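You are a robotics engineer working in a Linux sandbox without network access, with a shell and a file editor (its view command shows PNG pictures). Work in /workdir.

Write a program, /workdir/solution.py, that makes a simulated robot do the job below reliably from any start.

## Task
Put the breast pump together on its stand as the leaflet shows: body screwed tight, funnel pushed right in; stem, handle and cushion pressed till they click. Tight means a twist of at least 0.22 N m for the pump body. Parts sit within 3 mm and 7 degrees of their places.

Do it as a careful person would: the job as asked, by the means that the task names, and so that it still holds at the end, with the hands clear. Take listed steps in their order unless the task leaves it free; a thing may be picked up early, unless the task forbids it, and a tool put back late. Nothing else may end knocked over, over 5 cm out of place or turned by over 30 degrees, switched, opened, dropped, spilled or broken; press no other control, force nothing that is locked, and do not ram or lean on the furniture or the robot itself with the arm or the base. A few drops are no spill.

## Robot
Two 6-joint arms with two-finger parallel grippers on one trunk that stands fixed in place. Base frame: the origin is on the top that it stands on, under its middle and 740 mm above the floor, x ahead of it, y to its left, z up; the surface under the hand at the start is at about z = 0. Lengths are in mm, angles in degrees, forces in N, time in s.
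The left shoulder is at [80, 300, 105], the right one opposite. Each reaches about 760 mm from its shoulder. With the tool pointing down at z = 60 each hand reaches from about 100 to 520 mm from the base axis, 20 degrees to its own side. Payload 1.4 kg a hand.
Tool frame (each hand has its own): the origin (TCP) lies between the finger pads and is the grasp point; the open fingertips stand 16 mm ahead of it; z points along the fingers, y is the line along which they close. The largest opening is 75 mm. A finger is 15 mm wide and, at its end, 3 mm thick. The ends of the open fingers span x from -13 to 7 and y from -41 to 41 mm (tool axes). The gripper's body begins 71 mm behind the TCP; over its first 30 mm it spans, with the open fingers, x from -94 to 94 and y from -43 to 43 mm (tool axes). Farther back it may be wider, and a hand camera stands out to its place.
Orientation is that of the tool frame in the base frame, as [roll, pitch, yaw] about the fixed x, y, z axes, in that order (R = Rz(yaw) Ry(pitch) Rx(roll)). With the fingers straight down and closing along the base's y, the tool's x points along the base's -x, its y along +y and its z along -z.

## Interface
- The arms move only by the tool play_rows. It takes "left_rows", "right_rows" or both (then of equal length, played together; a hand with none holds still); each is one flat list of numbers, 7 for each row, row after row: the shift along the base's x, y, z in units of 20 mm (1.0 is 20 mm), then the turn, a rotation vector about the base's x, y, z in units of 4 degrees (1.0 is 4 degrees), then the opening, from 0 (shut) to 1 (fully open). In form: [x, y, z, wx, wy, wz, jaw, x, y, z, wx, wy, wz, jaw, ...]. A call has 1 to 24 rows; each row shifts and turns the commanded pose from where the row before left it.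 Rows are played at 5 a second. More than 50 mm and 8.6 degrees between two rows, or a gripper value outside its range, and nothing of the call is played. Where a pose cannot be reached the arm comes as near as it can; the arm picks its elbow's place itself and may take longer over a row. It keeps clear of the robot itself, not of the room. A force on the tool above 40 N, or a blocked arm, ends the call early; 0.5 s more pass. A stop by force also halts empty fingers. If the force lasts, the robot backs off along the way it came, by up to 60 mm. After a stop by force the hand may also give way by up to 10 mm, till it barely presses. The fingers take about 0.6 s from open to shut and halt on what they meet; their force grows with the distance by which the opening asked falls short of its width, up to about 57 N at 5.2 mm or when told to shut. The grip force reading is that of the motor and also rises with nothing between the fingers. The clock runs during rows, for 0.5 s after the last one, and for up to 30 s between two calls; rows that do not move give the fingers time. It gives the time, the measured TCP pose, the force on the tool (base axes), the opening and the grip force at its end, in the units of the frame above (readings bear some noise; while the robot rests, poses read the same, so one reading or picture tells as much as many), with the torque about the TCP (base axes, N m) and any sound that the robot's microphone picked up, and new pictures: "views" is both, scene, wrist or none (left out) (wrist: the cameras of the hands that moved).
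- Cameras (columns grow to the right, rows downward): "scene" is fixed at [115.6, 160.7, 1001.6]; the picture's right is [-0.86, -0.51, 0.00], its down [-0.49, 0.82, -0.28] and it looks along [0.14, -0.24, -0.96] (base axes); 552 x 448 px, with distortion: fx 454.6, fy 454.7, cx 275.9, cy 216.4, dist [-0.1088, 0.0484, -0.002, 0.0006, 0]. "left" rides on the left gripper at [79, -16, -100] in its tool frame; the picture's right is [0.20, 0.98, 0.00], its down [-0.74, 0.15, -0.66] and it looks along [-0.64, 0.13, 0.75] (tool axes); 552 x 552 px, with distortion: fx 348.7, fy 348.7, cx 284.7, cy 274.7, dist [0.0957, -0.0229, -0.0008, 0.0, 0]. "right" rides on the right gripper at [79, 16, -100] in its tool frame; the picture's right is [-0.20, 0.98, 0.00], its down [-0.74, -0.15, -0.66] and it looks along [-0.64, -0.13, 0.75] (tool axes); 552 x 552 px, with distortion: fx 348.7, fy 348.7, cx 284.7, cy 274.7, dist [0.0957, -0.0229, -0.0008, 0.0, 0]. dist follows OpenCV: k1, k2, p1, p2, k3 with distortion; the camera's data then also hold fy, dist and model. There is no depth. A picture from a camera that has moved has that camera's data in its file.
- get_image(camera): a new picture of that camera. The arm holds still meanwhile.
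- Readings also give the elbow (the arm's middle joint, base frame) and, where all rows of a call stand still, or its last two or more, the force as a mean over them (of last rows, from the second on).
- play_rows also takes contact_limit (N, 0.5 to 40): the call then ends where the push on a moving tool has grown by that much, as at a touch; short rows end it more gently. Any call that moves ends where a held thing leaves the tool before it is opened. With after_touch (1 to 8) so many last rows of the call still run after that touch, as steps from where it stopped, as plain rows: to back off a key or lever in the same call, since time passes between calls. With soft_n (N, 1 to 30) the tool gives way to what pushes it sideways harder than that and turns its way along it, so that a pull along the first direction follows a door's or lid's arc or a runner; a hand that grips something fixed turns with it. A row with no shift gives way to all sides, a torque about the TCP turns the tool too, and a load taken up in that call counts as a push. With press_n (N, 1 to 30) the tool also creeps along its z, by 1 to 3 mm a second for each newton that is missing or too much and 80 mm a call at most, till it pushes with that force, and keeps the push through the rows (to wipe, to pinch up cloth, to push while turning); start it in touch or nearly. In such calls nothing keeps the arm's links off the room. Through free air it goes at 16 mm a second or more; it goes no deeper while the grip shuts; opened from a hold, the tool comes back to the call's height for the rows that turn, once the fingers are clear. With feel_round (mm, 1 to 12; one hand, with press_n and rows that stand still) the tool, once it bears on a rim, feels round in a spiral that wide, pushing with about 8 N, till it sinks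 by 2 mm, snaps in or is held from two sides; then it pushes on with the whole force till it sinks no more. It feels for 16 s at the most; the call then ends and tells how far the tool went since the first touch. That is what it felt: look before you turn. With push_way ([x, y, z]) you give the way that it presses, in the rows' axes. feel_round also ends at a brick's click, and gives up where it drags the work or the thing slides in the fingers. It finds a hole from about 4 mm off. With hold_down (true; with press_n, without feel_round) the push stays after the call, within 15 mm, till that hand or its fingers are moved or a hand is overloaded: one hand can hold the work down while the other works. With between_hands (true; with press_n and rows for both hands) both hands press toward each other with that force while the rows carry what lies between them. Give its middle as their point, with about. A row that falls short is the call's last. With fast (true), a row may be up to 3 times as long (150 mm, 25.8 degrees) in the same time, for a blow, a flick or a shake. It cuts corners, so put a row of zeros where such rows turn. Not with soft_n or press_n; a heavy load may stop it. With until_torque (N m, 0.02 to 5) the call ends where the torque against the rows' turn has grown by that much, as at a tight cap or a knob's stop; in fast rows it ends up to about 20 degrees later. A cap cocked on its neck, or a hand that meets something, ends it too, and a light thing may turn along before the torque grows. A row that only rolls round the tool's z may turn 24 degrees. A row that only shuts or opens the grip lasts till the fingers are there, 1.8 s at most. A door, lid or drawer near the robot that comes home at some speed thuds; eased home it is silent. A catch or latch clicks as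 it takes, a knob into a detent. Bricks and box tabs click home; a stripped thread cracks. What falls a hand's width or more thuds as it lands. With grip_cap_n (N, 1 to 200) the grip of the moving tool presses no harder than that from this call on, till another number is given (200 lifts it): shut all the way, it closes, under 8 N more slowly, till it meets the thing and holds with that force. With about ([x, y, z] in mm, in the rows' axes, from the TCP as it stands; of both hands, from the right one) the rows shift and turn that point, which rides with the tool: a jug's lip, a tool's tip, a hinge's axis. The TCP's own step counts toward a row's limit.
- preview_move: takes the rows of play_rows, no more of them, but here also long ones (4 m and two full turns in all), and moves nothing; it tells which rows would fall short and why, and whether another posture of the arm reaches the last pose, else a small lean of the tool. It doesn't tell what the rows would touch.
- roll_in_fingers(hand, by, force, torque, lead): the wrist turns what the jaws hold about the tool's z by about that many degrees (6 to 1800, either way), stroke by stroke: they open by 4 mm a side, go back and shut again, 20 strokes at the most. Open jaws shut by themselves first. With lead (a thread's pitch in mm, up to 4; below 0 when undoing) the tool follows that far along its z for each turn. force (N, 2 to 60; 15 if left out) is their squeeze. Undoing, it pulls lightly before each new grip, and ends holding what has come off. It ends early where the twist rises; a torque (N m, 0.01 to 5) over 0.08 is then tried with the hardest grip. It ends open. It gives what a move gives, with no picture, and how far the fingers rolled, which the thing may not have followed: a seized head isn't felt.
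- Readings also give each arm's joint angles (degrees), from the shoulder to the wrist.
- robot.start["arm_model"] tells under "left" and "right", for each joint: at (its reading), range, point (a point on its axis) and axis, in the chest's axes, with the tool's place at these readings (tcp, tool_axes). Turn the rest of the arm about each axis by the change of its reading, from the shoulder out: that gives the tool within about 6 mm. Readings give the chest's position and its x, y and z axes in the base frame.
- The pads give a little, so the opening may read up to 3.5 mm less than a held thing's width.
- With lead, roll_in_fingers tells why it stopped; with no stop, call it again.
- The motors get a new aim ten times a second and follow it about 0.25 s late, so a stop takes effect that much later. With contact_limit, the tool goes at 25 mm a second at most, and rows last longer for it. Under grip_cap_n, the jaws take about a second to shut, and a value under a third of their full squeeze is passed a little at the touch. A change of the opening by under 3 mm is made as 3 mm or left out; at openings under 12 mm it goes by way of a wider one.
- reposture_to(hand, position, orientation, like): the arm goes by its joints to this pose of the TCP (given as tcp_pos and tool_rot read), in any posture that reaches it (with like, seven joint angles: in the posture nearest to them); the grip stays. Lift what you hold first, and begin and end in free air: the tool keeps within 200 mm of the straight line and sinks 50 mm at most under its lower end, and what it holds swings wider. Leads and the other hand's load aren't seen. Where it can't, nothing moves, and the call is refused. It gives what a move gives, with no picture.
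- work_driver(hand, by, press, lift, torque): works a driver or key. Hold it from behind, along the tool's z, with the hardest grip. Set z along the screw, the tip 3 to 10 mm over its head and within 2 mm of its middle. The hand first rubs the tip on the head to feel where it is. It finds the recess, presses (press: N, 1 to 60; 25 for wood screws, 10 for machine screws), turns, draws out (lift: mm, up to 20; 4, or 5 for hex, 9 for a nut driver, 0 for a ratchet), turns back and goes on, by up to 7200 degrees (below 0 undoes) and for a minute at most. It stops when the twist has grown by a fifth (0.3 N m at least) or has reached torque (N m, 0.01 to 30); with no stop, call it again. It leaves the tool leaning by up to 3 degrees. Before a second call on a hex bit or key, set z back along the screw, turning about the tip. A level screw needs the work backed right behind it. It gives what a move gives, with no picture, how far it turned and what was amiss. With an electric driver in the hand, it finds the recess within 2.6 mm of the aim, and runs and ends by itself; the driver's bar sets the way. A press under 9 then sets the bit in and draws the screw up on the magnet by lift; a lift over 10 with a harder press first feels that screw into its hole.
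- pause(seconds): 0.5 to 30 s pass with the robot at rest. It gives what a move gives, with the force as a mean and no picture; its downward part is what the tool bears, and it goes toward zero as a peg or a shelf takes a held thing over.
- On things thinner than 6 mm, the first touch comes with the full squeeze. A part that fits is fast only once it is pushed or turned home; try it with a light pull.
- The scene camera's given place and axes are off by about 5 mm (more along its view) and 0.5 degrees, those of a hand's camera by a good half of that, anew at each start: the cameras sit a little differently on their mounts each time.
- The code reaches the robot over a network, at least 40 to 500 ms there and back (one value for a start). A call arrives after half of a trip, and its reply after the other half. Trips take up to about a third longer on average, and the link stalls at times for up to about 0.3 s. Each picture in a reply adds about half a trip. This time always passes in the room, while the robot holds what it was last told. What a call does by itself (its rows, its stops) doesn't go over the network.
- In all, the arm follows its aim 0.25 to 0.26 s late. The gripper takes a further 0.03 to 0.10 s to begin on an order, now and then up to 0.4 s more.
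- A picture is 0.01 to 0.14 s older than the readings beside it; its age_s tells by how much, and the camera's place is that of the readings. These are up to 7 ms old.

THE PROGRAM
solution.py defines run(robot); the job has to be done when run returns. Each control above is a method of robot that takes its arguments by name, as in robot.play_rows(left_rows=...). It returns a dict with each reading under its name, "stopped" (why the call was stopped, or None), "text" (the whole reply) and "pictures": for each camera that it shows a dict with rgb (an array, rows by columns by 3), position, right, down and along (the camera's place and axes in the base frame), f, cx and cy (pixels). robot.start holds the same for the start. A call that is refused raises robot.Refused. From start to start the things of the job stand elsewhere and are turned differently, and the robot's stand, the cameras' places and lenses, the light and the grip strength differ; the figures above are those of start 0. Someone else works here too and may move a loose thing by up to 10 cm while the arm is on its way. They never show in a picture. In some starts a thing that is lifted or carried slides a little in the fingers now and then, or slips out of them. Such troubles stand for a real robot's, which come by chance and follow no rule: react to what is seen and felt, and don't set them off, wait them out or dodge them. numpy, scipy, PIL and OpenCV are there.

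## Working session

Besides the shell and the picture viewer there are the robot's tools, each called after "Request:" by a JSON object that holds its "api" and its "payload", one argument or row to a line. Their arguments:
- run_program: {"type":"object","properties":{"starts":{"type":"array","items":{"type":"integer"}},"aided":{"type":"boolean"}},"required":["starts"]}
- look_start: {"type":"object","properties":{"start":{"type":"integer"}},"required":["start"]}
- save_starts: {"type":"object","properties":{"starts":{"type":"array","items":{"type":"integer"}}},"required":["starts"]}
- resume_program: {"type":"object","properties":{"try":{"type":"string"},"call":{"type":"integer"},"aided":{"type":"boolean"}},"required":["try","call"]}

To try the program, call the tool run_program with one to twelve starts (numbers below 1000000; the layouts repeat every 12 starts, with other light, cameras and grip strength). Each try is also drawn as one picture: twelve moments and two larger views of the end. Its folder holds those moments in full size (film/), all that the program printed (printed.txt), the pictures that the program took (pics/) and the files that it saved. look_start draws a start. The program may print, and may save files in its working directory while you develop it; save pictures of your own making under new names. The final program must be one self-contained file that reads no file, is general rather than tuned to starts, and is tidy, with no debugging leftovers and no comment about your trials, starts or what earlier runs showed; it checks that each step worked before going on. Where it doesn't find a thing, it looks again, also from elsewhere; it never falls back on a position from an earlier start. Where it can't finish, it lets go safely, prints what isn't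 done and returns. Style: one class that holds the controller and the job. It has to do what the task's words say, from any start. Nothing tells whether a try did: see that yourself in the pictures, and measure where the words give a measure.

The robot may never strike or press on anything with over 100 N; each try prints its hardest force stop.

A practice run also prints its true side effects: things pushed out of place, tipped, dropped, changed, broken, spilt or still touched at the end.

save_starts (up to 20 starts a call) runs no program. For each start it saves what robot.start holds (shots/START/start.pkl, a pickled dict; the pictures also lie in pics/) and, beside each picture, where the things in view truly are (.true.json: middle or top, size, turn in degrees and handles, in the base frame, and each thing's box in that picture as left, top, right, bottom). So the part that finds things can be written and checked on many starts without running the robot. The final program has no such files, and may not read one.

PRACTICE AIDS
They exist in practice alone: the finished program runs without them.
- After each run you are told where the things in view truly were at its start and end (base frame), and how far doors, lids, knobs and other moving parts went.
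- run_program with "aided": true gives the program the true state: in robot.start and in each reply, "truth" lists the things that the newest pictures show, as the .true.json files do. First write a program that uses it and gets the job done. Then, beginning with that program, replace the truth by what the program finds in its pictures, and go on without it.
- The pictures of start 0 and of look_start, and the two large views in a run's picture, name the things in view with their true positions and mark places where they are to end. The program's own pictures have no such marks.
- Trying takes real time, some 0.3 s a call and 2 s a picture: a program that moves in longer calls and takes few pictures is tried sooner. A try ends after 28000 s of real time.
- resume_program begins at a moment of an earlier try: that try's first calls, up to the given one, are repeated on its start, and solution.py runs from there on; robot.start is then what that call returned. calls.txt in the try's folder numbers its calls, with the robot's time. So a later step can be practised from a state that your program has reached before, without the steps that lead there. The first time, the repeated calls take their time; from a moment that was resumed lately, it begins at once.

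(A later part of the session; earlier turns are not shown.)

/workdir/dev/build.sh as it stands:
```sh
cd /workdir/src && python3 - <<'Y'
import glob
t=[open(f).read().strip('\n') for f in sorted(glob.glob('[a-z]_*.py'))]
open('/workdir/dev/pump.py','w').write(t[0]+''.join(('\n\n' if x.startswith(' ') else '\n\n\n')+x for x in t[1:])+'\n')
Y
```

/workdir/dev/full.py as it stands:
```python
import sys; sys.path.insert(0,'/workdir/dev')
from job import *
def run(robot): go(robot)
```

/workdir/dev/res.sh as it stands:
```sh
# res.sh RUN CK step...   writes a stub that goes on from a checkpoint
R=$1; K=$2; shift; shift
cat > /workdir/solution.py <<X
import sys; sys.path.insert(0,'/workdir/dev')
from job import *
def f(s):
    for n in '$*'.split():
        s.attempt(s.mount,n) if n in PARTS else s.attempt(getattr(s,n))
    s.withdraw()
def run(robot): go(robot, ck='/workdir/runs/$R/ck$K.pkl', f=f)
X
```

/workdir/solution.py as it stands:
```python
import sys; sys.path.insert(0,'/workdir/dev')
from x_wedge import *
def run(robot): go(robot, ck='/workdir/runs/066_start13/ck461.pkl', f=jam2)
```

```bash
cd /workdir; grep -n CHECKPOINT runs/066_start14/log.txt runs/066_start12/log.txt runs/066_start17/log.txt | cut -c1-120; sh dev/res.sh 066_start14 413 funnel cushion straighten
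```

```text
runs/066_start14/log.txt:37:[32] CHECKPOINT mount bottle cpu 12
runs/066_start14/log.txt:72:[65] CHECKPOINT mount valve cpu 19
runs/066_start14/log.txt:85:[81] CHECKPOINT dropped body cpu 20
runs/066_start14/log.txt:135:[116] CHECKPOINT mount body cpu 63
runs/066_start14/log.txt:188:[246] CHECKPOINT screw cpu 74
runs/066_start14/log.txt:203:[262] CHECKPOINT turn_pump cpu 78
runs/066_start14/log.txt:217:[277] CHECKPOINT dropped diaphragm cpu 79
runs/066_start14/log.txt:258:[312] CHECKPOINT mount diaphragm cpu 84
runs/066_start14/log.txt:300:[354] CHECKPOINT mount stem cpu 88
runs/066_start14/log.txt:349:[396] CHECKPOINT mount handle cpu 92
runs/066_start14/log.txt:361:[413] CHECKPOINT dropped funnel cpu 93
runs/066_start12/log.txt:22:[18] CHECKPOINT dropped bottle cpu 8
runs/066_start17/log.txt:22:[20] CHECKPOINT dropped bottle cpu 8
runs/066_start17/log.txt:57:[55] CHECKPOINT mount bottle cpu 18
runs/066_start17/log.txt:93:[90] CHECKPOINT mount valve cpu 22
runs/066_start17/log.txt:106:[106] CHECKPOINT dropped body cpu 24
```

Request:
{"api": "resume_program", "payload": {
  "try": "066_start14",
  "call": 413,
  "aided": true
}}

```text
start 14: the program ran to its end; ended at 946 s after 152 calls; force stops 0; side effects: none; picture: runs/075_start14/film.png
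truly, at the start (base frame, mm): pump stand middle [357.0, -36.0, 12.0], turned 11.0 degrees; milk collecting bottle middle [342.0, 235.0, 52.0], turned -93.0 degrees; duckbill valve middle [254.0, 161.0, 19.0], turned 124.0 degrees; pump diaphragm middle [222.0, -118.0, 15.0], turned 139.0 degrees; pump funnel middle [320.0, -228.0, 39.0], turned -91.0 degrees; pump body middle [337.0, 341.0, 51.0], turned -93.0 degrees; pull stem middle [242.0, -284.0, 21.0], turned -91.0 degrees; pump handle middle [382.0, -301.0, 56.0], turned -91.0 degrees; funnel cushion middle [306.0, -330.0, 19.0], turned -91.0 degrees; blue drying tray middle [314.0, -280.0, 53.0], turned -91.0 degrees; grey drying tray middle [290.0, 298.0, 16.0], turned -93.0 degrees; folded blue t-shirt middle [544.0, 394.0, 30.0], turned 91.0 degrees; yellow whale t-shirt middle [554.0, -397.0, 33.0], its own corners (two of the hem, then the upper outer ends) [[642.0, -362.0, 13.0], [560.0, -357.0, 2.0], [477.0, -329.0, 4.0], [589.0, -489.0, 1.0]], the middle of its top edge [473.0, -435.0, 6.0], 21% lying open; folded grey t-shirt middle [548.0, 401.0, 10.0], turned 89.0 degrees; breast pump leaflet middle [583.0, -30.0, 133.0], turned -87.0 degrees
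truly, at the end (base frame, mm): pump stand middle [357.0, -34.0, 12.0], turned 10.0 degrees; milk collecting bottle middle [357.0, -34.0, 53.0], turned 38.0 degrees; pump funnel middle [323.0, -74.0, 164.0], turned 104.0 degrees; pump body middle [350.0, -42.0, 136.0], turned 50.0 degrees; pull stem middle [357.0, -34.0, 202.0], turned -28.0 degrees; pump handle middle [372.0, -18.0, 145.0], turned 46.0 degrees; funnel cushion middle [307.0, -93.0, 180.0], turned -87.0 degrees; grey drying tray middle [290.0, 298.0, 16.0], turned -93.0 degrees; blue drying tray middle [315.0, -281.0, 53.0], turned -91.0 degrees; folded blue t-shirt middle [544.0, 394.0, 30.0], turned 91.0 degrees; yellow whale t-shirt middle [554.0, -397.0, 33.0], its own corners (two of the hem, then the upper outer ends) [[642.0, -362.0, 13.0], [560.0, -357.0, 2.0], [477.0, -329.0, 4.0], [589.0, -489.0, 1.0]], the middle of its top edge [473.0, -435.0, 6.0], 21% lying open; folded grey t-shirt middle [548.0, 401.0, 10.0], turned 89.0 degrees
trouble: the funnel has got away
```

```bash
cd /workdir; sh dev/res.sh 066_start12 18 bottle valve
```

```text
(no output)
```

Request:
{"api": "resume_program", "payload": {
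  "try": "066_start12",
  "call": 18,
  "aided": true
}}

```text
start 12: the program ran to its end; ended at 228 s after 128 calls; force stops 0; side effects: none; picture: runs/076_start12/film.png
truly, at the start (base frame, mm): pump stand middle [407.0, -47.0, 12.0], turned -99.0 degrees; milk collecting bottle middle [405.0, 180.0, 52.0], turned -90.0 degrees; duckbill valve middle [316.0, 194.0, 23.0], turned -164.0 degrees; pump diaphragm middle [294.0, -163.0, 15.0], turned -10.0 degrees; pump funnel middle [354.0, -282.0, 39.0], turned -91.0 degrees; pump body middle [395.0, 285.0, 51.0], turned -90.0 degrees; pull stem middle [276.0, -338.0, 21.0], turned -91.0 degrees; pump handle middle [415.0, -355.0, 56.0], turned -91.0 degrees; funnel cushion middle [339.0, -384.0, 19.0], turned -91.0 degrees; blue drying tray middle [348.0, -334.0, 53.0], turned -91.0 degrees; grey drying tray middle [350.0, 240.0, 16.0], turned -90.0 degrees; folded blue t-shirt middle [594.0, 344.0, 30.0], turned 91.0 degrees; folded grey t-shirt middle [598.0, 351.0, 10.0], turned 89.0 degrees; yellow whale t-shirt middle [604.0, -447.0, 33.0], its own corners (two of the hem, then the upper outer ends) [[692.0, -412.0, 13.0], [610.0, -407.0, 2.0], [527.0, -379.0, 4.0], [639.0, -539.0, 1.0]], the middle of its top edge [523.0, -485.0, 6.0], 21% lying open; breast pump leaflet middle [621.0, 5.0, 133.0], turned -87.0 degrees
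truly, at the end (base frame, mm): pump stand middle [408.0, -48.0, 12.0], turned -99.0 degrees; milk collecting bottle middle [408.0, -47.0, 53.0], turned 14.0 degrees; duckbill valve middle [408.0, -47.0, 96.0], turned 178.0 degrees; pump diaphragm middle [294.0, -163.0, 15.0], turned -10.0 degrees; pump funnel middle [354.0, -282.0, 39.0], turned -91.0 degrees; pump body middle [395.0, 285.0, 51.0], turned -90.0 degrees; pull stem middle [276.0, -338.0, 21.0], turned -91.0 degrees; pump handle middle [415.0, -355.0, 56.0], turned -91.0 degrees; funnel cushion middle [339.0, -384.0, 19.0], turned -91.0 degrees; blue drying tray middle [348.0, -334.0, 53.0], turned -91.0 degrees; grey drying tray middle [350.0, 240.0, 16.0], turned -90.0 degrees; folded blue t-shirt middle [594.0, 344.0, 30.0], turned 91.0 degrees; folded grey t-shirt middle [598.0, 351.0, 10.0], turned 89.0 degrees; yellow whale t-shirt middle [604.0, -447.0, 33.0], its own corners (two of the hem, then the upper outer ends) [[692.0, -412.0, 13.0], [610.0, -407.0, 2.0], [527.0, -379.0, 4.0], [639.0, -539.0, 1.0]], the middle of its top edge [523.0, -485.0, 6.0], 21% lying open
trouble: the bottle has got away
trouble: the left hand has met something
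```

```bash
cd /workdir; cut -c1-190 runs/076_start12/log.txt | grep -v "^\[[0-9]*\]     " | head -40; grep -B8 -A6 "met something" runs/076_start12/log.txt | cut -c1-190
```

```text
[20] TROUBLE the bottle has got away [('put_in', 1964), ('insert', 1667), ('check_held', 946), ('lose', 957)]
[22]   find scene bottle 0.56/0.36
[22] FOUND bottle scene 0.56 [399.1  25.4  25.1] true [355.0, -1.0, 25.0] z[-9.0, 59.0] t90 y-57 err [ 4.2 -0.2 -1.4] t91.8 y32
[24]   find left  bottle 0.28/0.09
[24] GRASP bottle left cost 2.0 lean 49 
[31] TROUBLE the left hand has met something [('put_in', 1962), ('pick', 1546), ('take_up', 1523), ('grasp', 1512), ('settle', 991)]
[31]    gap 74.5
[37]   find left  bottle 0.79/0.00
[37] FOUND bottle left  0.79 [398.1  25.2  26.6] true [355.0, -1.0, 25.0] z[-9.0, 59.0] t90 y-57 err [ 3.1 -0.2  2.6] t88.7 y-71
[37] GRASP bottle left cost 6.0 lean 49 
[43]    gap 47.9
[64] in bottle 11 [ 0.  15.4  1. ] F [-0.3 -0.3  3.6] gap 47.5
[75] in bottle 11 [ 3.9 11.6  3.2] F [-0.4  0.6  5.2] gap 47.5
[76] in bottle 0 [ 7.8 10.6  2.7] F [-4.7  3.5  5.5] gap 46.7
[88] in bottle 11 [ 2.1 16.1  0.9] F [-3.1  2.   5. ] gap 46.7
[98] in bottle 11 [ 1.  13.2  0.2] F [0.6 0.6 0.8] gap 46.7
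[99] in bottle 0 [0.8 1.  0.1] F [-0.9  1.   0.3] gap 46.7
[102] PLACE bottle [True] [1.1 0.6 0.3] true [408.0, -47.0, 53.0] z[5.0, 101.0] t0 y14 err [ 5.6 -0.8  1.3] t1.1 y-47
[103]    TRUE stand [408.0, -48.0, 12.0] t0 y-99 | bottle [408.0, -47.0, 53.0] t0 y14 |
[103] CHECKPOINT mount bottle cpu 10
[108]   find right valve 0.71/0.26
[108] FOUND valve right 0.71 [326.5 201.    4.5] true [316.0, 194.0, 23.0] z[4.0, 41.0] t0 y-164 err [10.5  7.  -0. ] t0.2 y0
[110] GRASP valve left cost 1.4 lean 28 
[118]    gap 11.4
[139] in valve 16 [ 0.9 16.3  0.2] F [ 0.2 -1.2  0.1] gap 11.0
[140] in valve 0 [0.9 0.1 0.1] F [ 0.3 -2.3  1.5] gap 11.0
[143] PLACE valve [True] [ 0.6 -0.8  0.7] true [408.0, -47.0, 96.0] z[77.0, 114.0] t0 y178 err [ 6.1  0.3 -1.1] t1.4 y-18
[144]    TRUE stand [408.0, -48.0, 12.0] t0 y-99 | bottle [408.0, -47.0, 53.0] t0 y14 | valve [408.0, -47.0, 96.0] t0 y178 |
[144] CHECKPOINT mount valve cpu 15
[22]     scene blue tray q0.62 s0.91 sur0 [-0.1 -0.5 -0.2  0.2 -0.2 -0.7] d1128 r0.6 e[3.2 3.1 0. ] t0
[22]   find scene bottle 0.56/0.36
[22] FOUND bottle scene 0.56 [399.1  25.4  25.1] true [355.0, -1.0, 25.0] z[-9.0, 59.0] t90 y-57 err [ 4.2 -0.2 -1.4] t91.8 y32
[24]   find left  bottle 0.28/0.09
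[24]     left  bottle q0.81 s1.00 sur1 [ 1.2 -3.4  2.  -2.1  0.6  0.3] d198 r-4.4 e[ 4.2 -0.2 -1.4] t90
[24] GRASP bottle left cost 2.0 lean 49 
[26]     left  bottle q0.69 s1.00 sur1 [ 0.3 -0.8  2.4  0.   0.5  0.7] d183 r-0.7 e[3.3 0.2 2.2] t90
[28]     left  bottle q0.73 s1.00 sur4 [-0.1 -0.3  5.   0.3  1.2 -1. ] d134 r0.4 e[3.1 0.3 2.2] t90
[31] TROUBLE the left hand has met something [('put_in', 1962), ('pick', 1546), ('take_up', 1523), ('grasp', 1512), ('settle', 991)]
[31]    gap 74.5
[35]     scene stand q0.70 s0.95 sur0 [ 0.1 -0.3 -0.  -0.2 -0.   0.6] d1068 r-0.7 e[3.9 1.  0. ] t0
[35]     scene grey tray q0.64 s0.99 sur1 [ 0.4 -0.2 -0.  -0.2  1.1 -3.1] d1049 r3.2 e[ 3.   1.3 -0.8] t0
[35]     scene blue tray q0.62 s0.91 sur0 [-0.  -0.4 -0.1  0.2 -0.  -0.5] d1128 r0.5 e[3.8 3.3 0. ] t0
[37]   find left  bottle 0.79/0.00
[37] FOUND bottle left  0.79 [398.1  25.2  26.6] true [355.0, -1.0, 25.0] z[-9.0, 59.0] t90 y-57 err [ 3.1 -0.2  2.6] t88.7 y-71
```

```bash
cd /workdir; cat src/a_geometry.py; cat src/b_shapes.py
```

```text
"""Puts a manual breast pump together on its stand, with two arms and three cameras.

The outlines of simple part models are fitted to the pictures. One Kalman filter turns these fits
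into the places of the parts and the true places of the hands, and every move is planned from it.
Lengths are in mm, angles in degrees, poses are 4 x 4 matrices.
"""
import re
from collections import defaultdict
from contextlib import suppress
from copy import copy, deepcopy
from functools import partial
from itertools import product
from types import SimpleNamespace as Record

import cv2
import numpy as np
from numpy.linalg import norm
from scipy.spatial import ConvexHull
from scipy.spatial.distance import cdist
from scipy.spatial.transform import Rotation

# ---------------------------------------------------------------- poses

EYE = np.eye(4)
UP = np.array([0.0, 0.0, 1.0])


def turn(axis, angle):
    a = np.radians(np.asarray(angle, float))
    T = np.tile(EYE, a.shape + (1, 1))
    i, j = (axis + 1) % 3, (axis + 2) % 3
    T[..., i, i] = T[..., j, j] = np.cos(a)
    T[..., j, i], T[..., i, j] = np.sin(a), -np.sin(a)
    return T


def rx(angle):
    return turn(0, angle)


def ry(angle):
    return turn(1, angle)


def rz(angle):
    return turn(2, angle)


def shift(p):
    p = np.asarray(p, float)
    T = np.tile(EYE, p.shape[:-1] + (1, 1))
    T[..., :3, 3] = p
    return T


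def rise(height):
    return shift(np.multiply.outer(height, UP))


def inv(T):
    U = shift(-np.einsum('...ji,...j->...i', T[..., :3, :3], T[..., :3, 3]))
    U[..., :3, :3] = T[..., :3, :3].swapaxes(-1, -2)
    return U


def apply(T, points):
    points = np.asarray(points, float)
    moved_points = points @ T[..., :3, :3].swapaxes(-1, -2)
    return moved_points + (T[..., :3, 3] if points.ndim == 1 else T[..., None, :3, 3])


def unit(v):
    return v / (norm(v, axis=-1, keepdims=True) + 1e-12)


def wrap(angle):
    return (angle + 180.0) % 360.0 - 180.0


def heading(v):
    return np.degrees(np.arctan2(v[..., 1], v[..., 0]))


def angle_between(a, b):
    return np.degrees(np.arccos(np.clip((unit(a) * unit(b)).sum(-1), -1, 1)))


def to_pose(x):
    """The pose given by a rotation vector and a shift."""
    x = np.asarray(x, float)
    T = shift(x[..., 3:])
    T[..., :3, :3] = Rotation.from_rotvec(x[..., :3], degrees=True).as_matrix()
    return T


def to_vector(T):
    return np.concatenate([Rotation.from_matrix(T[..., :3, :3]).as_rotvec(degrees=True), T[..., :3, 3]], -1)


def adjoint(T):
    """Carries a small turn and shift from the frame T into the frame that T is given in."""
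    R = T[:3, :3]
    return np.block([[R, np.zeros((3, 3))], [np.radians(np.cross(T[:3, 3], R.T).T), R]])


def scatter(spread, about=EYE):
    """Covariance of a turn and shift that have these deviations in the frame about."""
    A = adjoint(about) * np.asarray(spread, float)
    return A @ A.T


def between(A, B, step, angle):
    """Poses on the straight way from A, which is left out, to B."""
    x = to_vector(inv(A) @ B)
    n = int(max(1, np.ceil(norm(x[3:]) / step), np.ceil(norm(x[:3]) / angle)))
    return A @ to_pose(np.arange(1, n + 1)[:, None] / n * x)


def spun(T, angle, axis_frame):
    """T turned about the z axis of another frame."""
    return axis_frame @ rz(angle) @ inv(axis_frame) @ T


# ---------------------------------------------------------------- arms

SIDE = {'left': 1.0, 'right': -1.0}
OTHER = {'left': 'right', 'right': 'left'}
SHOULDER = {hand: np.array([60.0, 300.0 * side, 105.0]) for hand, side in SIDE.items()}
JOINT_LOW = np.array([-100.0, -60.0, 25.0, -88.0, 2.0, -118.0])
JOINT_HIGH = np.array([100.0, 118.0, 175.0, 88.0, 178.0, 118.0])
STIFFNESS = np.radians([360.0, 360.0, 360.0, 19.0, 19.0, 19.0])  # N m per degree
FULL_GAP = 75.0


def chain(hand, q):
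    """Frames of the six links and the tool."""
    s, q = SIDE[hand], np.moveaxis(q, -1, 0)
    steps = (shift(SHOULDER[hand]) @ rz(-s * q[0]), shift((20, 0, 0)) @ ry(q[1]), rise(264) @ ry(q[2] - 90),
             shift((245, 0, 60)) @ ry(q[3]), shift((74, 0, 0)) @ rz(s * (q[4] - 90)), rx(-s * q[5]),
             shift((166.3, 0, -44)) @ ry(90))
    frames = [steps[0]]
    for step in steps[1:]:
        frames.append(frames[-1] @ step)
    return np.stack(frames, -3)


def joint_axes(hand, links):
    """The turn and shift that a degree of each joint gives, as columns."""
    s = SIDE[hand]
    axes = np.stack([sign * links[..., k, :3, axis]
                     for k, (axis, sign) in enumerate(zip((2, 1, 1, 1, 2, 0), (-s, 1, 1, 1, s, -s)))], -2)
    return np.concatenate([axes, np.radians(np.cross(links[..., :6, :3, 3], axes))], -1).swapaxes(-1, -2)


def joint_give(hand, q, force):
    """How far beyond q the soft joints have to aim for the fingertips to exert this force."""
    links = chain(hand, q)
    moment = np.cross(apply(links[..., 6, :, :], 8 * UP), force)
    load = np.concatenate([moment, np.degrees(force) + 0 * moment], -1) / 1000
    return np.einsum('...i,...ij->...j', load, joint_axes(hand, links)) / STIFFNESS


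def joint_angles(hand, T):
    """Joint angles that give these tool poses; NaN where they are too far away."""
    s = SIDE[hand]
    wrist = apply(T, (-44, 0, -166.3)) - SHOULDER[hand]
    yaw = heading(wrist)
    M = rz(-yaw) @ T @ ry(-90)
    pitch = np.arctan2(-M[..., 2, 0], M[..., 0, 0])
    swing = np.degrees(np.arcsin(np.clip(M[..., 1, 0], -1, 1)))
    N = rz(-swing) @ ry(-np.degrees(pitch)) @ M
    roll = np.degrees(np.arctan2(N[..., 2, 1], N[..., 1, 1]))
    u = norm(wrist[..., :2], axis=-1) - 20 - 74 * np.cos(pitch)
    v = wrist[..., 2] + 74 * np.sin(pitch)
    upper, fore = 264.0, np.hypot(245, 60)
    cosine = (u * u + v * v - upper ** 2 - fore ** 2) / (2 * upper * fore)
    bend = np.arccos(np.where(np.abs(cosine) < 1, cosine, np.nan))
    lift = np.degrees(np.arctan2(u, v) - np.arctan2(fore * np.sin(bend), upper + fore * np.cos(bend)))
    elbow = np.degrees(bend + np.arctan2(60, 245))
    return np.stack([-s * yaw, lift, elbow, np.degrees(pitch) - lift - elbow + 90, 90 + s * swing, -s * roll], -1)


def leeway(q):
    """Degrees that are left before the nearest joint limit, or before the wrist comes over the shoulder."""
    pitch = np.radians(np.cumsum(q[..., 1:4], -1))
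    wrist_ahead = 20 + np.sin(pitch) @ (264, 245, 74) - 60 * np.cos(pitch[..., 1])
    return np.nan_to_num(np.minimum(np.minimum(q - JOINT_LOW, JOINT_HIGH - q).min(-1), wrist_ahead / 4 - 8), nan=-99.0)


def aimed(azimuth, tilt):
    """The tool, leaning from straight down toward an azimuth, with its fingers closing level."""
    return rz(azimuth) @ ry(180 - np.asarray(tilt, float))


def camera_mount(hand):
    s = SIDE[hand]
    axes = np.array([[0.2033 * s, 0.9791, -0.0012 * s], [-0.7393, 0.1528 * s, -0.6558], [-0.6419, 0.1342 * s, 0.7549]])
    return to_pose(np.r_[Rotation.from_matrix(axes.T).as_rotvec(degrees=True), 78.5, -16.4 * s, -99.55])


# Sections of a finger: place along the tool's z, front and back along its x, thickness.
FINGER = np.array([(-50, 6.25, -60, 21.1), (-11.3, 6.3, -30, 6.5), (6.5, 6.1, -14.5, 4.22), (15.5, 6.4, -4.1, 2.76)])


def pad_flare(z):
    return 0.042 * (16 - z) - 0.15


def finger_balls():
    balls = []
    for z in (14.2, 11, 7.5, 4, 0, -4, -8, -12, -17, -23, -30, -39, -50, -60):
        front, back, thick = (np.interp(z, FINGER[:, 0], FINGER[:, k]) for k in (1, 2, 3))
        r = thick / 2
        for x in np.linspace(front - r, back + r, int((front - back - thick) / max(1.5 * r, 3.5)) + 2):
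            balls.append((x, pad_flare(z) + r, z, r))
    heel = [(-52, 11, -38, 9), (-62, 11, -47, 10), (-74, 11, -55, 10.5), (-87, 11, -60, 10), (0, 20, -57, 8)]
    return np.array(balls + heel)


FINGER_BALLS = finger_balls()
PALM_BALLS = np.array([(x, y, -82, 22) for x in (-70, -42, -14) for y in (-26, 0, 26)] + [(-44, 0, -115, 36)]
                      + [(-85, y, -70, 10.5) for y in np.linspace(-36, 36, 7)])
CAMERA_BALLS = np.array([(83, 17, -105, 21), (60, 12, -113, 12), (38, 8, -116, 12), (14, 4, -118, 13)], float)
LINK_BALLS = {1: [(0, 0, z, 45) for z in np.linspace(0, 264, 6)],
              2: [(10, 0, 35, 48)] + [(x, 0, 60, 38) for x in np.linspace(50, 245, 6)],
              3: [(37, 0, 0, 38), (74, 0, 45, 38)],
              4: [(0, 0, 0, 38)]}


def hand_balls(hand, gap):
    """Balls (x, y, z, radius) that fill the hand, in the tool's frame; the camera's come last."""
    finger = FINGER_BALLS + (0, gap / 2, 0, 0)
    return np.r_[finger, finger * (1, -1, 1, 1), PALM_BALLS, CAMERA_BALLS * (1, -SIDE[hand], 1, 1)]


# ---------------------------------------------------------------- shapes
# A shape is a set of edges (ends a and b, normals n1 and n2 of the faces beside them) and of solids.

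FIELD_PAD, FIELD_SCALE = 70, 4


def lathe(profile, n=60):
    """The shape of a closed, anticlockwise (radius, height) profile turned about z."""
    p = np.array(profile, float)
    following = np.roll(p, -1, 0)
    face = (p[:, 0] > 0) | (following[:, 0] > 0)
    normal = unit((following - p)[:, ::-1] * (1, -1))
    before = np.roll(normal, 1, 0)
    t, half = np.arange(n) * 2 * np.pi / n, np.pi / n

    def ring(rows, a):
        return np.stack([rows[:, :1] * np.cos(a), rows[:, :1] * np.sin(a), rows[:, 1:] + 0 * a], -1).reshape(-1, 3)

    corner, wall = p[:, 0] > 0, face & (np.abs(normal[:, 0]) > 0.02)
    mask = np.zeros(((p.max(0)[::-1] + (2 * FIELD_PAD, FIELD_PAD)) * FIELD_SCALE).astype(int), np.uint8)
    cv2.fillPoly(mask, [np.round((p + (0, FIELD_PAD)) * FIELD_SCALE).astype(np.int32)], 1)
    outside, inside = (cv2.distanceTransform(area, cv2.DIST_L2, 0) for area in (1 - mask, mask))
    field = (outside - inside) / FIELD_SCALE
    a = np.r_[ring(p[corner], t - half), ring(p[wall], t)]
    return Record(a=a, b=np.r_[ring(p[corner], t + half), ring(following[wall], t)],
                  n1=np.r_[ring(before[corner], t), ring(normal[wall], t - half)],
                  n2=np.r_[ring(normal[corner], t), ring(normal[wall], t + half)],
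                  sharp=np.r_[np.repeat((normal * before).sum(1)[corner] < 0.85, n), np.zeros(wall.sum() * n, bool)],
                  solids=[(EYE, Record(walls=np.c_[p, following][face], field=field, low=a.min(0), high=a.max(0)))])


def hull(points):
    points = np.array(points, float)
    mesh, rows = ConvexHull(points), {}
    for f, (corners, neighbours) in enumerate(zip(mesh.simplices, mesh.neighbors)):
        for k, g in enumerate(neighbours):
            n1, n2 = mesh.equations[f, :3], mesh.equations[g, :3]
            if g > f and n1 @ n2 < 0.9999:
                i, j = sorted((corners[k - 1], corners[k - 2]))
                rows[i, j] = points[i], points[j], n1, n2
    a, b, n1, n2 = np.array([rows[key] for key in sorted(rows)]).transpose(1, 0, 2)
    solid = Record(planes=np.unique(mesh.equations.round(6), axis=0), low=points.min(0), high=points.max(0))
    return Record(a=a, b=b, n1=n1, n2=n2, sharp=(n1 * n2).sum(1) < 0.85, solids=[(EYE, solid)])


def prism(section, half_width):
    return hull([(x, s * half_width, z) for x, z in section for s in (-1, 1)])


def box(x0, x1, half_width, z0, z1):
    return prism([(x0, z0), (x1, z0), (x1, z1), (x0, z1)], half_width)


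def bar(start, end, thickness, half_width):
    """A piece of a bent lever, whose ends show no edges."""
    start, end = np.array(start, float), np.array(end, float)
    side = unit(end - start)[::-1] * (-1, 1) * thickness / 2
    shape = prism([start - side, end - side, end + side, start + side], half_width)
    return with_edges(shape, norm((shape.a - shape.b)[:, ::2], axis=1) > 2 * thickness)


def moved(shape, T):
    back = np.linalg.inv(T[:3, :3])
    return Record(a=apply(T, shape.a), b=apply(T, shape.b), n1=unit(shape.n1 @ back), n2=unit(shape.n2 @ back),
                  sharp=shape.sharp, solids=[(T @ frame, solid) for frame, solid in shape.solids])


EDGE_FIELDS = ('a', 'b', 'n1', 'n2', 'sharp')


def union(*shapes):
    edges = {key: np.concatenate([getattr(s, key) for s in shapes]) for key in EDGE_FIELDS}
    return Record(solids=[solid for s in shapes for solid in s.solids], **edges)


def with_edges(shape, keep):
    return Record(solids=shape.solids, **{key: getattr(shape, key)[keep] for key in EDGE_FIELDS})


def unseen(shape):
    """A shape that takes up room but has no edges to look for."""
    return with_edges(shape, slice(0))


def jaws(gap):
    sections = [[(x, gap / 2 + pad_flare(z) + y, z) for x in (front, back) for y in (0, thick)]
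                for z, front, back, thick in FINGER]
    finger = union(*[hull(a + b) for a, b in zip(sections, sections[1:])])
    finger.sharp[:] = False
    finger = with_edges(finger, (finger.a[:, 2] != finger.b[:, 2]) | (finger.a[:, 2] > 15))
    return union(finger, moved(finger, np.diag([1.0, -1, 1, 1])))


def skin(shape, pitch=7.0):
    """Points spread over the edges of a shape."""
    points = np.concatenate([shape.a + (shape.b - shape.a) * s for s in np.linspace(0, 1, 9)])
    return points[np.unique(np.round(points / pitch), axis=0, return_index=True)[1]]


def distance(solids, points):
    """Signed distance from each point to the nearest solid, up to FIELD_PAD."""
    best = np.full(len(points), float(FIELD_PAD))
    for frame, solid in solids:
        centre, size = apply(frame, (solid.low + solid.high) / 2), np.abs(frame[:3, :3]) @ (solid.high - solid.low) / 2
        near = np.arange(len(points))
        for k in (1, 0, 2):
            near = near[np.abs(points[near, k] - centre[k]) < size[k] + FIELD_PAD - 1]
        p = apply(inv(frame), points[near])
        if hasattr(solid, 'planes'):
            d = (p @ solid.planes[:, :3].T + solid.planes[:, 3]).max(1)
        else:
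            rows, columns = solid.field.shape
            d = solid.field[np.clip((p[:, 2] + FIELD_PAD) * FIELD_SCALE + 0.5, 0, rows - 1).astype(int),
                            np.minimum(np.hypot(p[:, 0], p[:, 1]) * FIELD_SCALE + 0.5, columns - 1).astype(int)]
        best[near] = np.minimum(best[near], d)
    return best


def hidden_by_balls(balls, eye, points):
    way = points - eye
    length, to = norm(way, axis=1), balls[:, :3] - eye
    along = np.clip(way @ to.T / length[:, None], 0, length[:, None])
    return ((to * to).sum(1) - 2 * along * (way @ to.T) / length[:, None] + along ** 2 < balls[:, 3] ** 2)


def hidden(solids, eye, points):
    """Which points lie behind a solid as seen from the eye."""
    covered = np.zeros(len(points), bool)
    if not solids:
        return covered
    bounds = np.array([np.r_[apply(frame, (s.low + s.high) / 2), norm(s.high - s.low) / 2] for frame, s in solids])
    for (frame, solid), near in zip(solids, hidden_by_balls(bounds, eye, points).T):
        near = np.flatnonzero(near & ~covered)
        if not len(near):
            continue
        back = np.linalg.inv(frame[:3, :3])
        o, d = back @ (eye - frame[:3, 3]), (points[near] - eye) @ back.T
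        with np.errstate(all='ignore'):
            if hasattr(solid, 'planes'):
                rate = d @ solid.planes[:, :3].T
                t = -(solid.planes[:, :3] @ o + solid.planes[:, 3]) / rate
                covered[near] = np.where(rate < 0, t, 0).max(1) < np.where(rate >= 0, t, 1).min(1).clip(max=1)
                continue
            r0, z0, r1, z1 = solid.walls.T
            dr, dz = r1 - r0, z1 - z0
            u, v = r0 * dz + dr * (o[2] - z0), dr * d[:, 2:]
            a = dz * dz * (d[:, :2] ** 2).sum(1)[:, None] - v * v
            b = dz * dz * (d[:, :2] @ o[:2])[:, None] - u * v
            root = np.sqrt(np.where(dz == 0, 0, b * b - a * (dz * dz * (o[:2] @ o[:2]) - u * u)))
            for t in ((-b - root) / a, (-b + root) / a):
                r, z = np.hypot(o[0] + t * d[:, :1], o[1] + t * d[:, 1:2]) - r0, o[2] + t * d[:, 2:] - z0
                s = (r * dr + z * dz) / (dr * dr + dz * dz)
                on_wall = (s >= 0) & (s <= 1) & (np.abs(r * dz - z * dr) < 0.05 * np.hypot(dr, dz))
                covered[near] |= (on_wall & (t > 0) & (t < 1)).any(1)
    return covered
```

```bash
cd /workdir; cat src/d_pictures.py; cat dev/sum.sh; awk 'length>120' dev/pump.py; python3 -m pyflakes dev/pump.py 2>&1 | head
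```

```text
# ---------------------------------------------------------------- pictures

REACHES = (5, 3.5, 2.5, 1.8, 1.5)
GOOD_FIT, SURE_FIT = 0.4, 0.48


def make_view(picture):
    image = cv2.GaussianBlur(np.asarray(picture['rgb'], np.float32), (0, 0), 0.7)
    grey = image.mean(2)
    channels = np.dstack([grey, 1.2 * (image[..., 0] - image[..., 1]), 1.2 * (image[..., 2] - grey)])
    glare = cv2.erode((np.min(picture['rgb'], 2) > 240).astype(np.float32), np.ones((5, 5), np.uint8))
    return Record(image=image, size=np.array(grey.shape[::-1]), glare=glare,
                  gx=cv2.Scharr(channels, -1, 1, 0) / 32, gy=cv2.Scharr(channels, -1, 0, 1) / 32,
                  focal=np.array([picture['f'], picture.get('fy', picture['f'])]),
                  centre=np.array([picture['cx'], picture['cy']]),
                  lens=np.array(picture.get('dist', np.zeros(5)), float))


def project(view, points):
    x = np.clip(points[..., :2] / np.maximum(points[..., 2:], 1.0), -1.3, 1.3)
    r2 = (x * x).sum(-1, keepdims=True)
    k1, k2, p1, p2, k3 = view.lens
    x = x * (1 + r2 * (k1 + r2 * (k2 + r2 * k3))) + 2 * x[..., :1] * x[..., 1:] * (p1, p2) + (r2 + 2 * x * x) * (p2, p1)
    return x * view.focal + view.centre


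def rays(view, pixels):
    K = np.r_[np.c_[np.diag(view.focal), view.centre], [UP]]
    x = cv2.undistortPoints(np.asarray(pixels, float).reshape(-1, 1, 2), K, view.lens).reshape(-1, 2)
    return np.c_[x, np.ones(len(x))]


def in_picture(view, points):
    pixels = project(view, points)
    return (pixels > 3).all(-1) & (pixels < view.size - 4).all(-1) & (points[..., 2] > 15)


def sample(image, pixels):
    flat = np.asarray(pixels, np.float32).reshape(-1, 2)
    grid = np.r_[flat, np.zeros((256 - len(flat) % 256, 2), np.float32)].reshape(-1, 256, 2)
    values = cv2.remap(image, grid, None, cv2.INTER_LINEAR)
    return values.reshape((-1,) + image.shape[2:])[:len(flat)].reshape(pixels.shape[:-1] + image.shape[2:])


def outline(view, shape, C, cover, step=2.5):
    """Points on the edges that show of a shape at the pose C in the camera's frame."""
    eye = inv(C)[:3, 3]
    to_eye = eye - (shape.a + shape.b) / 2
    front1, front2 = (shape.n1 * to_eye).sum(1) > 0, (shape.n2 * to_eye).sum(1) > 0
    edges = np.flatnonzero((front1 != front2) | (shape.sharp & front1))
    span = project(view, apply(C, shape.b[edges])) - project(view, apply(C, shape.a[edges]))
    length = norm(span, axis=1)
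    count = np.clip(np.round(length / step), 1, 60).astype(int)
    k = np.repeat(np.arange(len(edges)), count)
    e, share = edges[k], (np.arange(len(k)) - (np.cumsum(count) - count)[k] + 0.5) / count[k]
    local = shape.a[e] + (shape.b[e] - shape.a[e]) * share[:, None]
    lifted = local + 0.35 * unit(shape.n1[e] + shape.n2[e])
    points, free = apply(C, local), ~hidden(shape.solids, eye, lifted)
    pixels = project(view, points)
    tangent = unit(project(view, apply(C, local + 0.1 * unit(shape.b[e] - shape.a[e]))) - pixels)
    weight = np.minimum(length / count, 2 * step)[k] / step * np.where(front1 != front2, 1.0, 0.5)[e]
    keep = np.flatnonzero(free & in_picture(view, points))
    keep = keep[~hidden_by_balls(cover.balls, np.zeros(3), points[keep]).any(1)]
    keep = keep[~hidden(cover.solids, np.zeros(3), apply(C, lifted[keep]))]
    return Record(local=local[keep], points=points[keep], pixels=pixels[keep], normal=tangent[keep, ::-1] * (1, -1),
                  weight=weight[keep], shown=weight[keep].sum() / max(weight[free].sum(), 1e-6))


def edge_strength(gx, gy, nx, ny):
    return np.maximum(norm(gx * nx + gy * ny, axis=-1) - 0.8 * norm(gx * ny - gy * nx, axis=-1), 0)


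def nearest_edges(view, line, reach):
    """Offset along each normal to the likeliest edge in the picture, and how clear that edge is."""
    offsets = np.arange(-np.ceil(reach) - 1, np.ceil(reach) + 1.1, 0.5)
    n = line.normal[:, None]
    pixels = line.pixels[:, None] + offsets[:, None] * n
    g = edge_strength(sample(view.gx, pixels), sample(view.gy, pixels), n[..., :1], n[..., 1:])
    inner = g[:, 1:-1]
    merit = ((inner >= g[:, :-2]) & (inner > g[:, 2:])) * inner / (inner + 6) * np.exp(-(offsets[1:-1] / reach) ** 2)
    k = merit.argmax(1)
    i = np.arange(len(k))
    left, peak, right = g[i, np.maximum(k - 1, 0)], g[i, k + 1], g[i, np.minimum(k + 3, len(offsets) - 1)]
    fine = np.clip(0.5 * (left - right) / np.minimum(left - 2 * peak + right, -1e-6), -0.5, 0.5)
    return offsets[k + 1] + fine, (merit[i, k] > 0) * peak ** 2 / (peak ** 2 + 9)


def edge_motion(view, line, C):
    """How far each outline point moves along its normal with a turn and shift of the shape."""
    rates = (project(view, line.points[:, None] + 0.1 * np.eye(3)) - line.pixels[:, None]) / 0.1
    g = (rates * line.normal[:, None]).sum(2) @ C[:3, :3]
    return np.c_[np.radians(np.cross(line.local, g)), g]


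def refine(view, shape, C, expected, spread, cover, reaches=REACHES):
    """Pulls a pose onto the picture's edges; expected and its covariance spread hold what they leave open."""
    firmness = np.linalg.inv(spread + 1e-4 * np.eye(6))
    for reach in reaches:
        line = outline(view, shape, C, cover)
        if len(line.weight) < 12:
            return Record(pose=C, quality=0.0, shown=0.0)
        offsets, clear = nearest_edges(view, line, reach)
        J = edge_motion(view, line, C)
        x, pull = np.zeros(6), firmness @ to_vector(inv(C) @ expected)
        for _ in range(4):
            w = 0.25 * line.weight * clear / (1 + ((offsets - J @ x) / (0.35 * reach)) ** 2) ** 2
            information = J.T @ (J * w[:, None])
            x = np.linalg.solve(information + firmness, J.T @ (w * offsets) + pull)
        C = C @ to_pose(x)
    legible = max(line.weight @ (1 - sample(view.glare, line.pixels)), 0.65 * line.weight.sum())
    quality = line.weight @ (clear * np.exp(-((offsets - J @ x) ** 2))) / legible
    return Record(pose=C, information=information, quality=quality, shown=line.shown)


def edge_maps(view):
    """For eight directions, how near each pixel is to an edge across that direction."""
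    if not hasattr(view, 'maps'):
        angles = np.arange(8, dtype=np.float32) * np.pi / 8
        strengths = [edge_strength(view.gx, view.gy, np.cos(a), np.sin(a)) for a in angles]
        view.maps = [np.pad(cv2.GaussianBlur(cv2.dilate(g / (g + 5), np.ones((3, 3), np.uint8)), (0, 0), 1.0),
                            300, constant_values=0.15) for g in strengths]
    return view.maps


def slide(view, shape, C, span, cover, depths=(0.94, 1.0, 1.06), keep=3):
    """Scores and poses at which the outline, shifted by up to span pixels, meets edges best."""
    line = outline(view, shape, C, cover, step=4)
    if len(line.weight) < 8:
        return []
    span, maps, found = int(min(span, 200)), edge_maps(view), []
    middle = line.points.mean(0)
    anchor = project(view, middle)
    bins = np.round(heading(line.normal) / 22.5).astype(int) % 8
    for depth in depths:
        score = np.zeros((2 * span + 1, 2 * span + 1), np.float32)
        corners = np.round(anchor + (line.pixels - anchor) / depth).astype(int) + 300 - span
        for (x, y), k, w in zip(corners, bins, (line.weight / line.weight.sum()).astype(np.float32)):
            score += w * maps[k][y:y + 2 * span + 1, x:x + 2 * span + 1]
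        ys, xs = np.nonzero(score == cv2.dilate(score, np.ones((7, 7), np.uint8)))
        found += [(score[ys[i], xs[i]], xs[i] - span, ys[i] - span, depth) for i in np.argsort(-score[ys, xs])[:keep]]
    return [(score, shift(rays(view, anchor + (dx, dy))[0] * middle[2] * depth - middle) @ C)
            for score, dx, dy, depth in sorted(found, reverse=True)[:keep]]


def softened(information, noise):
    """The information that is left when this noise is added to a measurement."""
    return np.linalg.solve(np.eye(6) + information @ noise, information)


def silhouette(view, shape, C, points):
    """Pixels spread over and round a shape, and which of them it covers."""
    corners = project(view, apply(C, points))
    low, high = corners.min(0), corners.max(0)
    pixels = np.linspace(-0.25, 1.25, 24)[np.indices((24, 24)).reshape(2, -1).T] * (high - low) + low
    pixels = pixels[((pixels > 0) & (pixels < view.size - 1)).all(1)]
    return pixels, hidden([(C @ frame, solid) for frame, solid in shape.solids], np.zeros(3), 3000 * rays(view, pixels))


def tints_and_shades(colours):
    """Red and blue against green, and the brightness, as logarithms."""
    level = np.log(colours + 10)
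    return np.concatenate([level[..., ::2] - level[..., 1:2], level[..., 1:2]], -1)


def table_colour(view, points):
    """The colour of the table, which is the greenest light thing at most of these points."""
    found = tints_and_shades(sample(view.image, project(view, points)))
    found = found[found[:, 2] > np.percentile(found[:, 2], 90) - 0.8]
    return np.median(found[found[:, :2].sum(1) <= np.percentile(found[:, :2].sum(1), 40)], 0)


def white_balance(view, table):
    """Gives the view its tints (0 for white) and shades, by the colour that the table has in its camera."""
    colours = tints_and_shades(view.image) - np.float32(table)
    view.tint, view.shade, view.likeness = colours[..., :2] + TABLE_TINT, colours[..., 2], {}


def likeness(view, name):
    """How much each pixel has the colour of a thing."""
    if name not in view.likeness:
        if name in TINTS:
            red, blue = unit(np.array(TINTS[name]))
            along, across = view.tint @ (red, blue), view.tint @ (-blue, red)
            strong = np.clip(4 * along / norm(TINTS[name]) - 1, 0, 1)
            match = strong * np.exp(-(across / (0.04 + 0.3 * np.abs(along))) ** 2)
        else:
            pale = np.clip((0.2 - norm(view.tint, axis=2)) / 0.05, 0, 1)
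            match = pale * np.clip((view.tint.sum(2) + 0.095) / 0.04, 0, 1)
        view.likeness[name] = (match * np.clip((view.shade + 1.8) / 0.4, 0, 1)).astype(np.float32)
    return view.likeness[name]


def coloured_spots(view, name, W, places, radius):
    """The places, spaced apart, round which the picture has a thing's colour; W leads into the camera's frame."""
    places = places[in_picture(view, apply(W, places))]
    points = apply(W, places)
    ring = rz(np.arange(0, 360, 45))[:, :2, 0]
    rings = np.r_[0.4 * ring, ring, 2.6 * ring] * radius * view.focal[0] / points[:, None, 2:]
    pixels = project(view, points)[:, None] + rings
    free = sample(view.bare, pixels)
    match = sample(likeness(view, name), pixels) * free
    inside = match[:, :16].sum(1) / np.maximum(free[:, :16].sum(1), 9)
    score, spots = np.where(inside > 0.4, inside - 0.4 * match[:, 16:].mean(1), 0), []
    while len(spots) < (10 if name in TINTS or name in TRAYS else 30) and score.max(initial=0) > 0:
        spots.append(places[score.argmax()])
        score[norm(places - spots[-1], axis=1) < radius + 10] = 0
    return spots

# sum.sh RUN: short account of each try of a batch
for d in /workdir/runs/$1_*; do echo "== $(basename $d) $(grep CHECKPOINT $d/log.txt | tail -1)"; grep -E "TROUBLE|Traceback|Error|  ! " $d/log.txt | grep -v "heard: snap" | sed -E "s/\('([a-z_]+)', [0-9]+\)/\1/g" | cut -c1-${W:-170}; grep -B1 -E "heard: snap" $d/log.txt | grep -v -E "snap|^--" | awk '{printf "%s ", $2}'; grep -o "twist.*" $d/log.txt | tr '\n' ' '; echo; done
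python3.13: No module named pyflakes
```

```bash
cd /workdir; sh dev/build.sh; rm -rf dev/src_077; cp -r src dev/src_077; cp dev/pump.py dev/pump_077.py; cp dev/full.py solution.py
```

```text
(no output)
```

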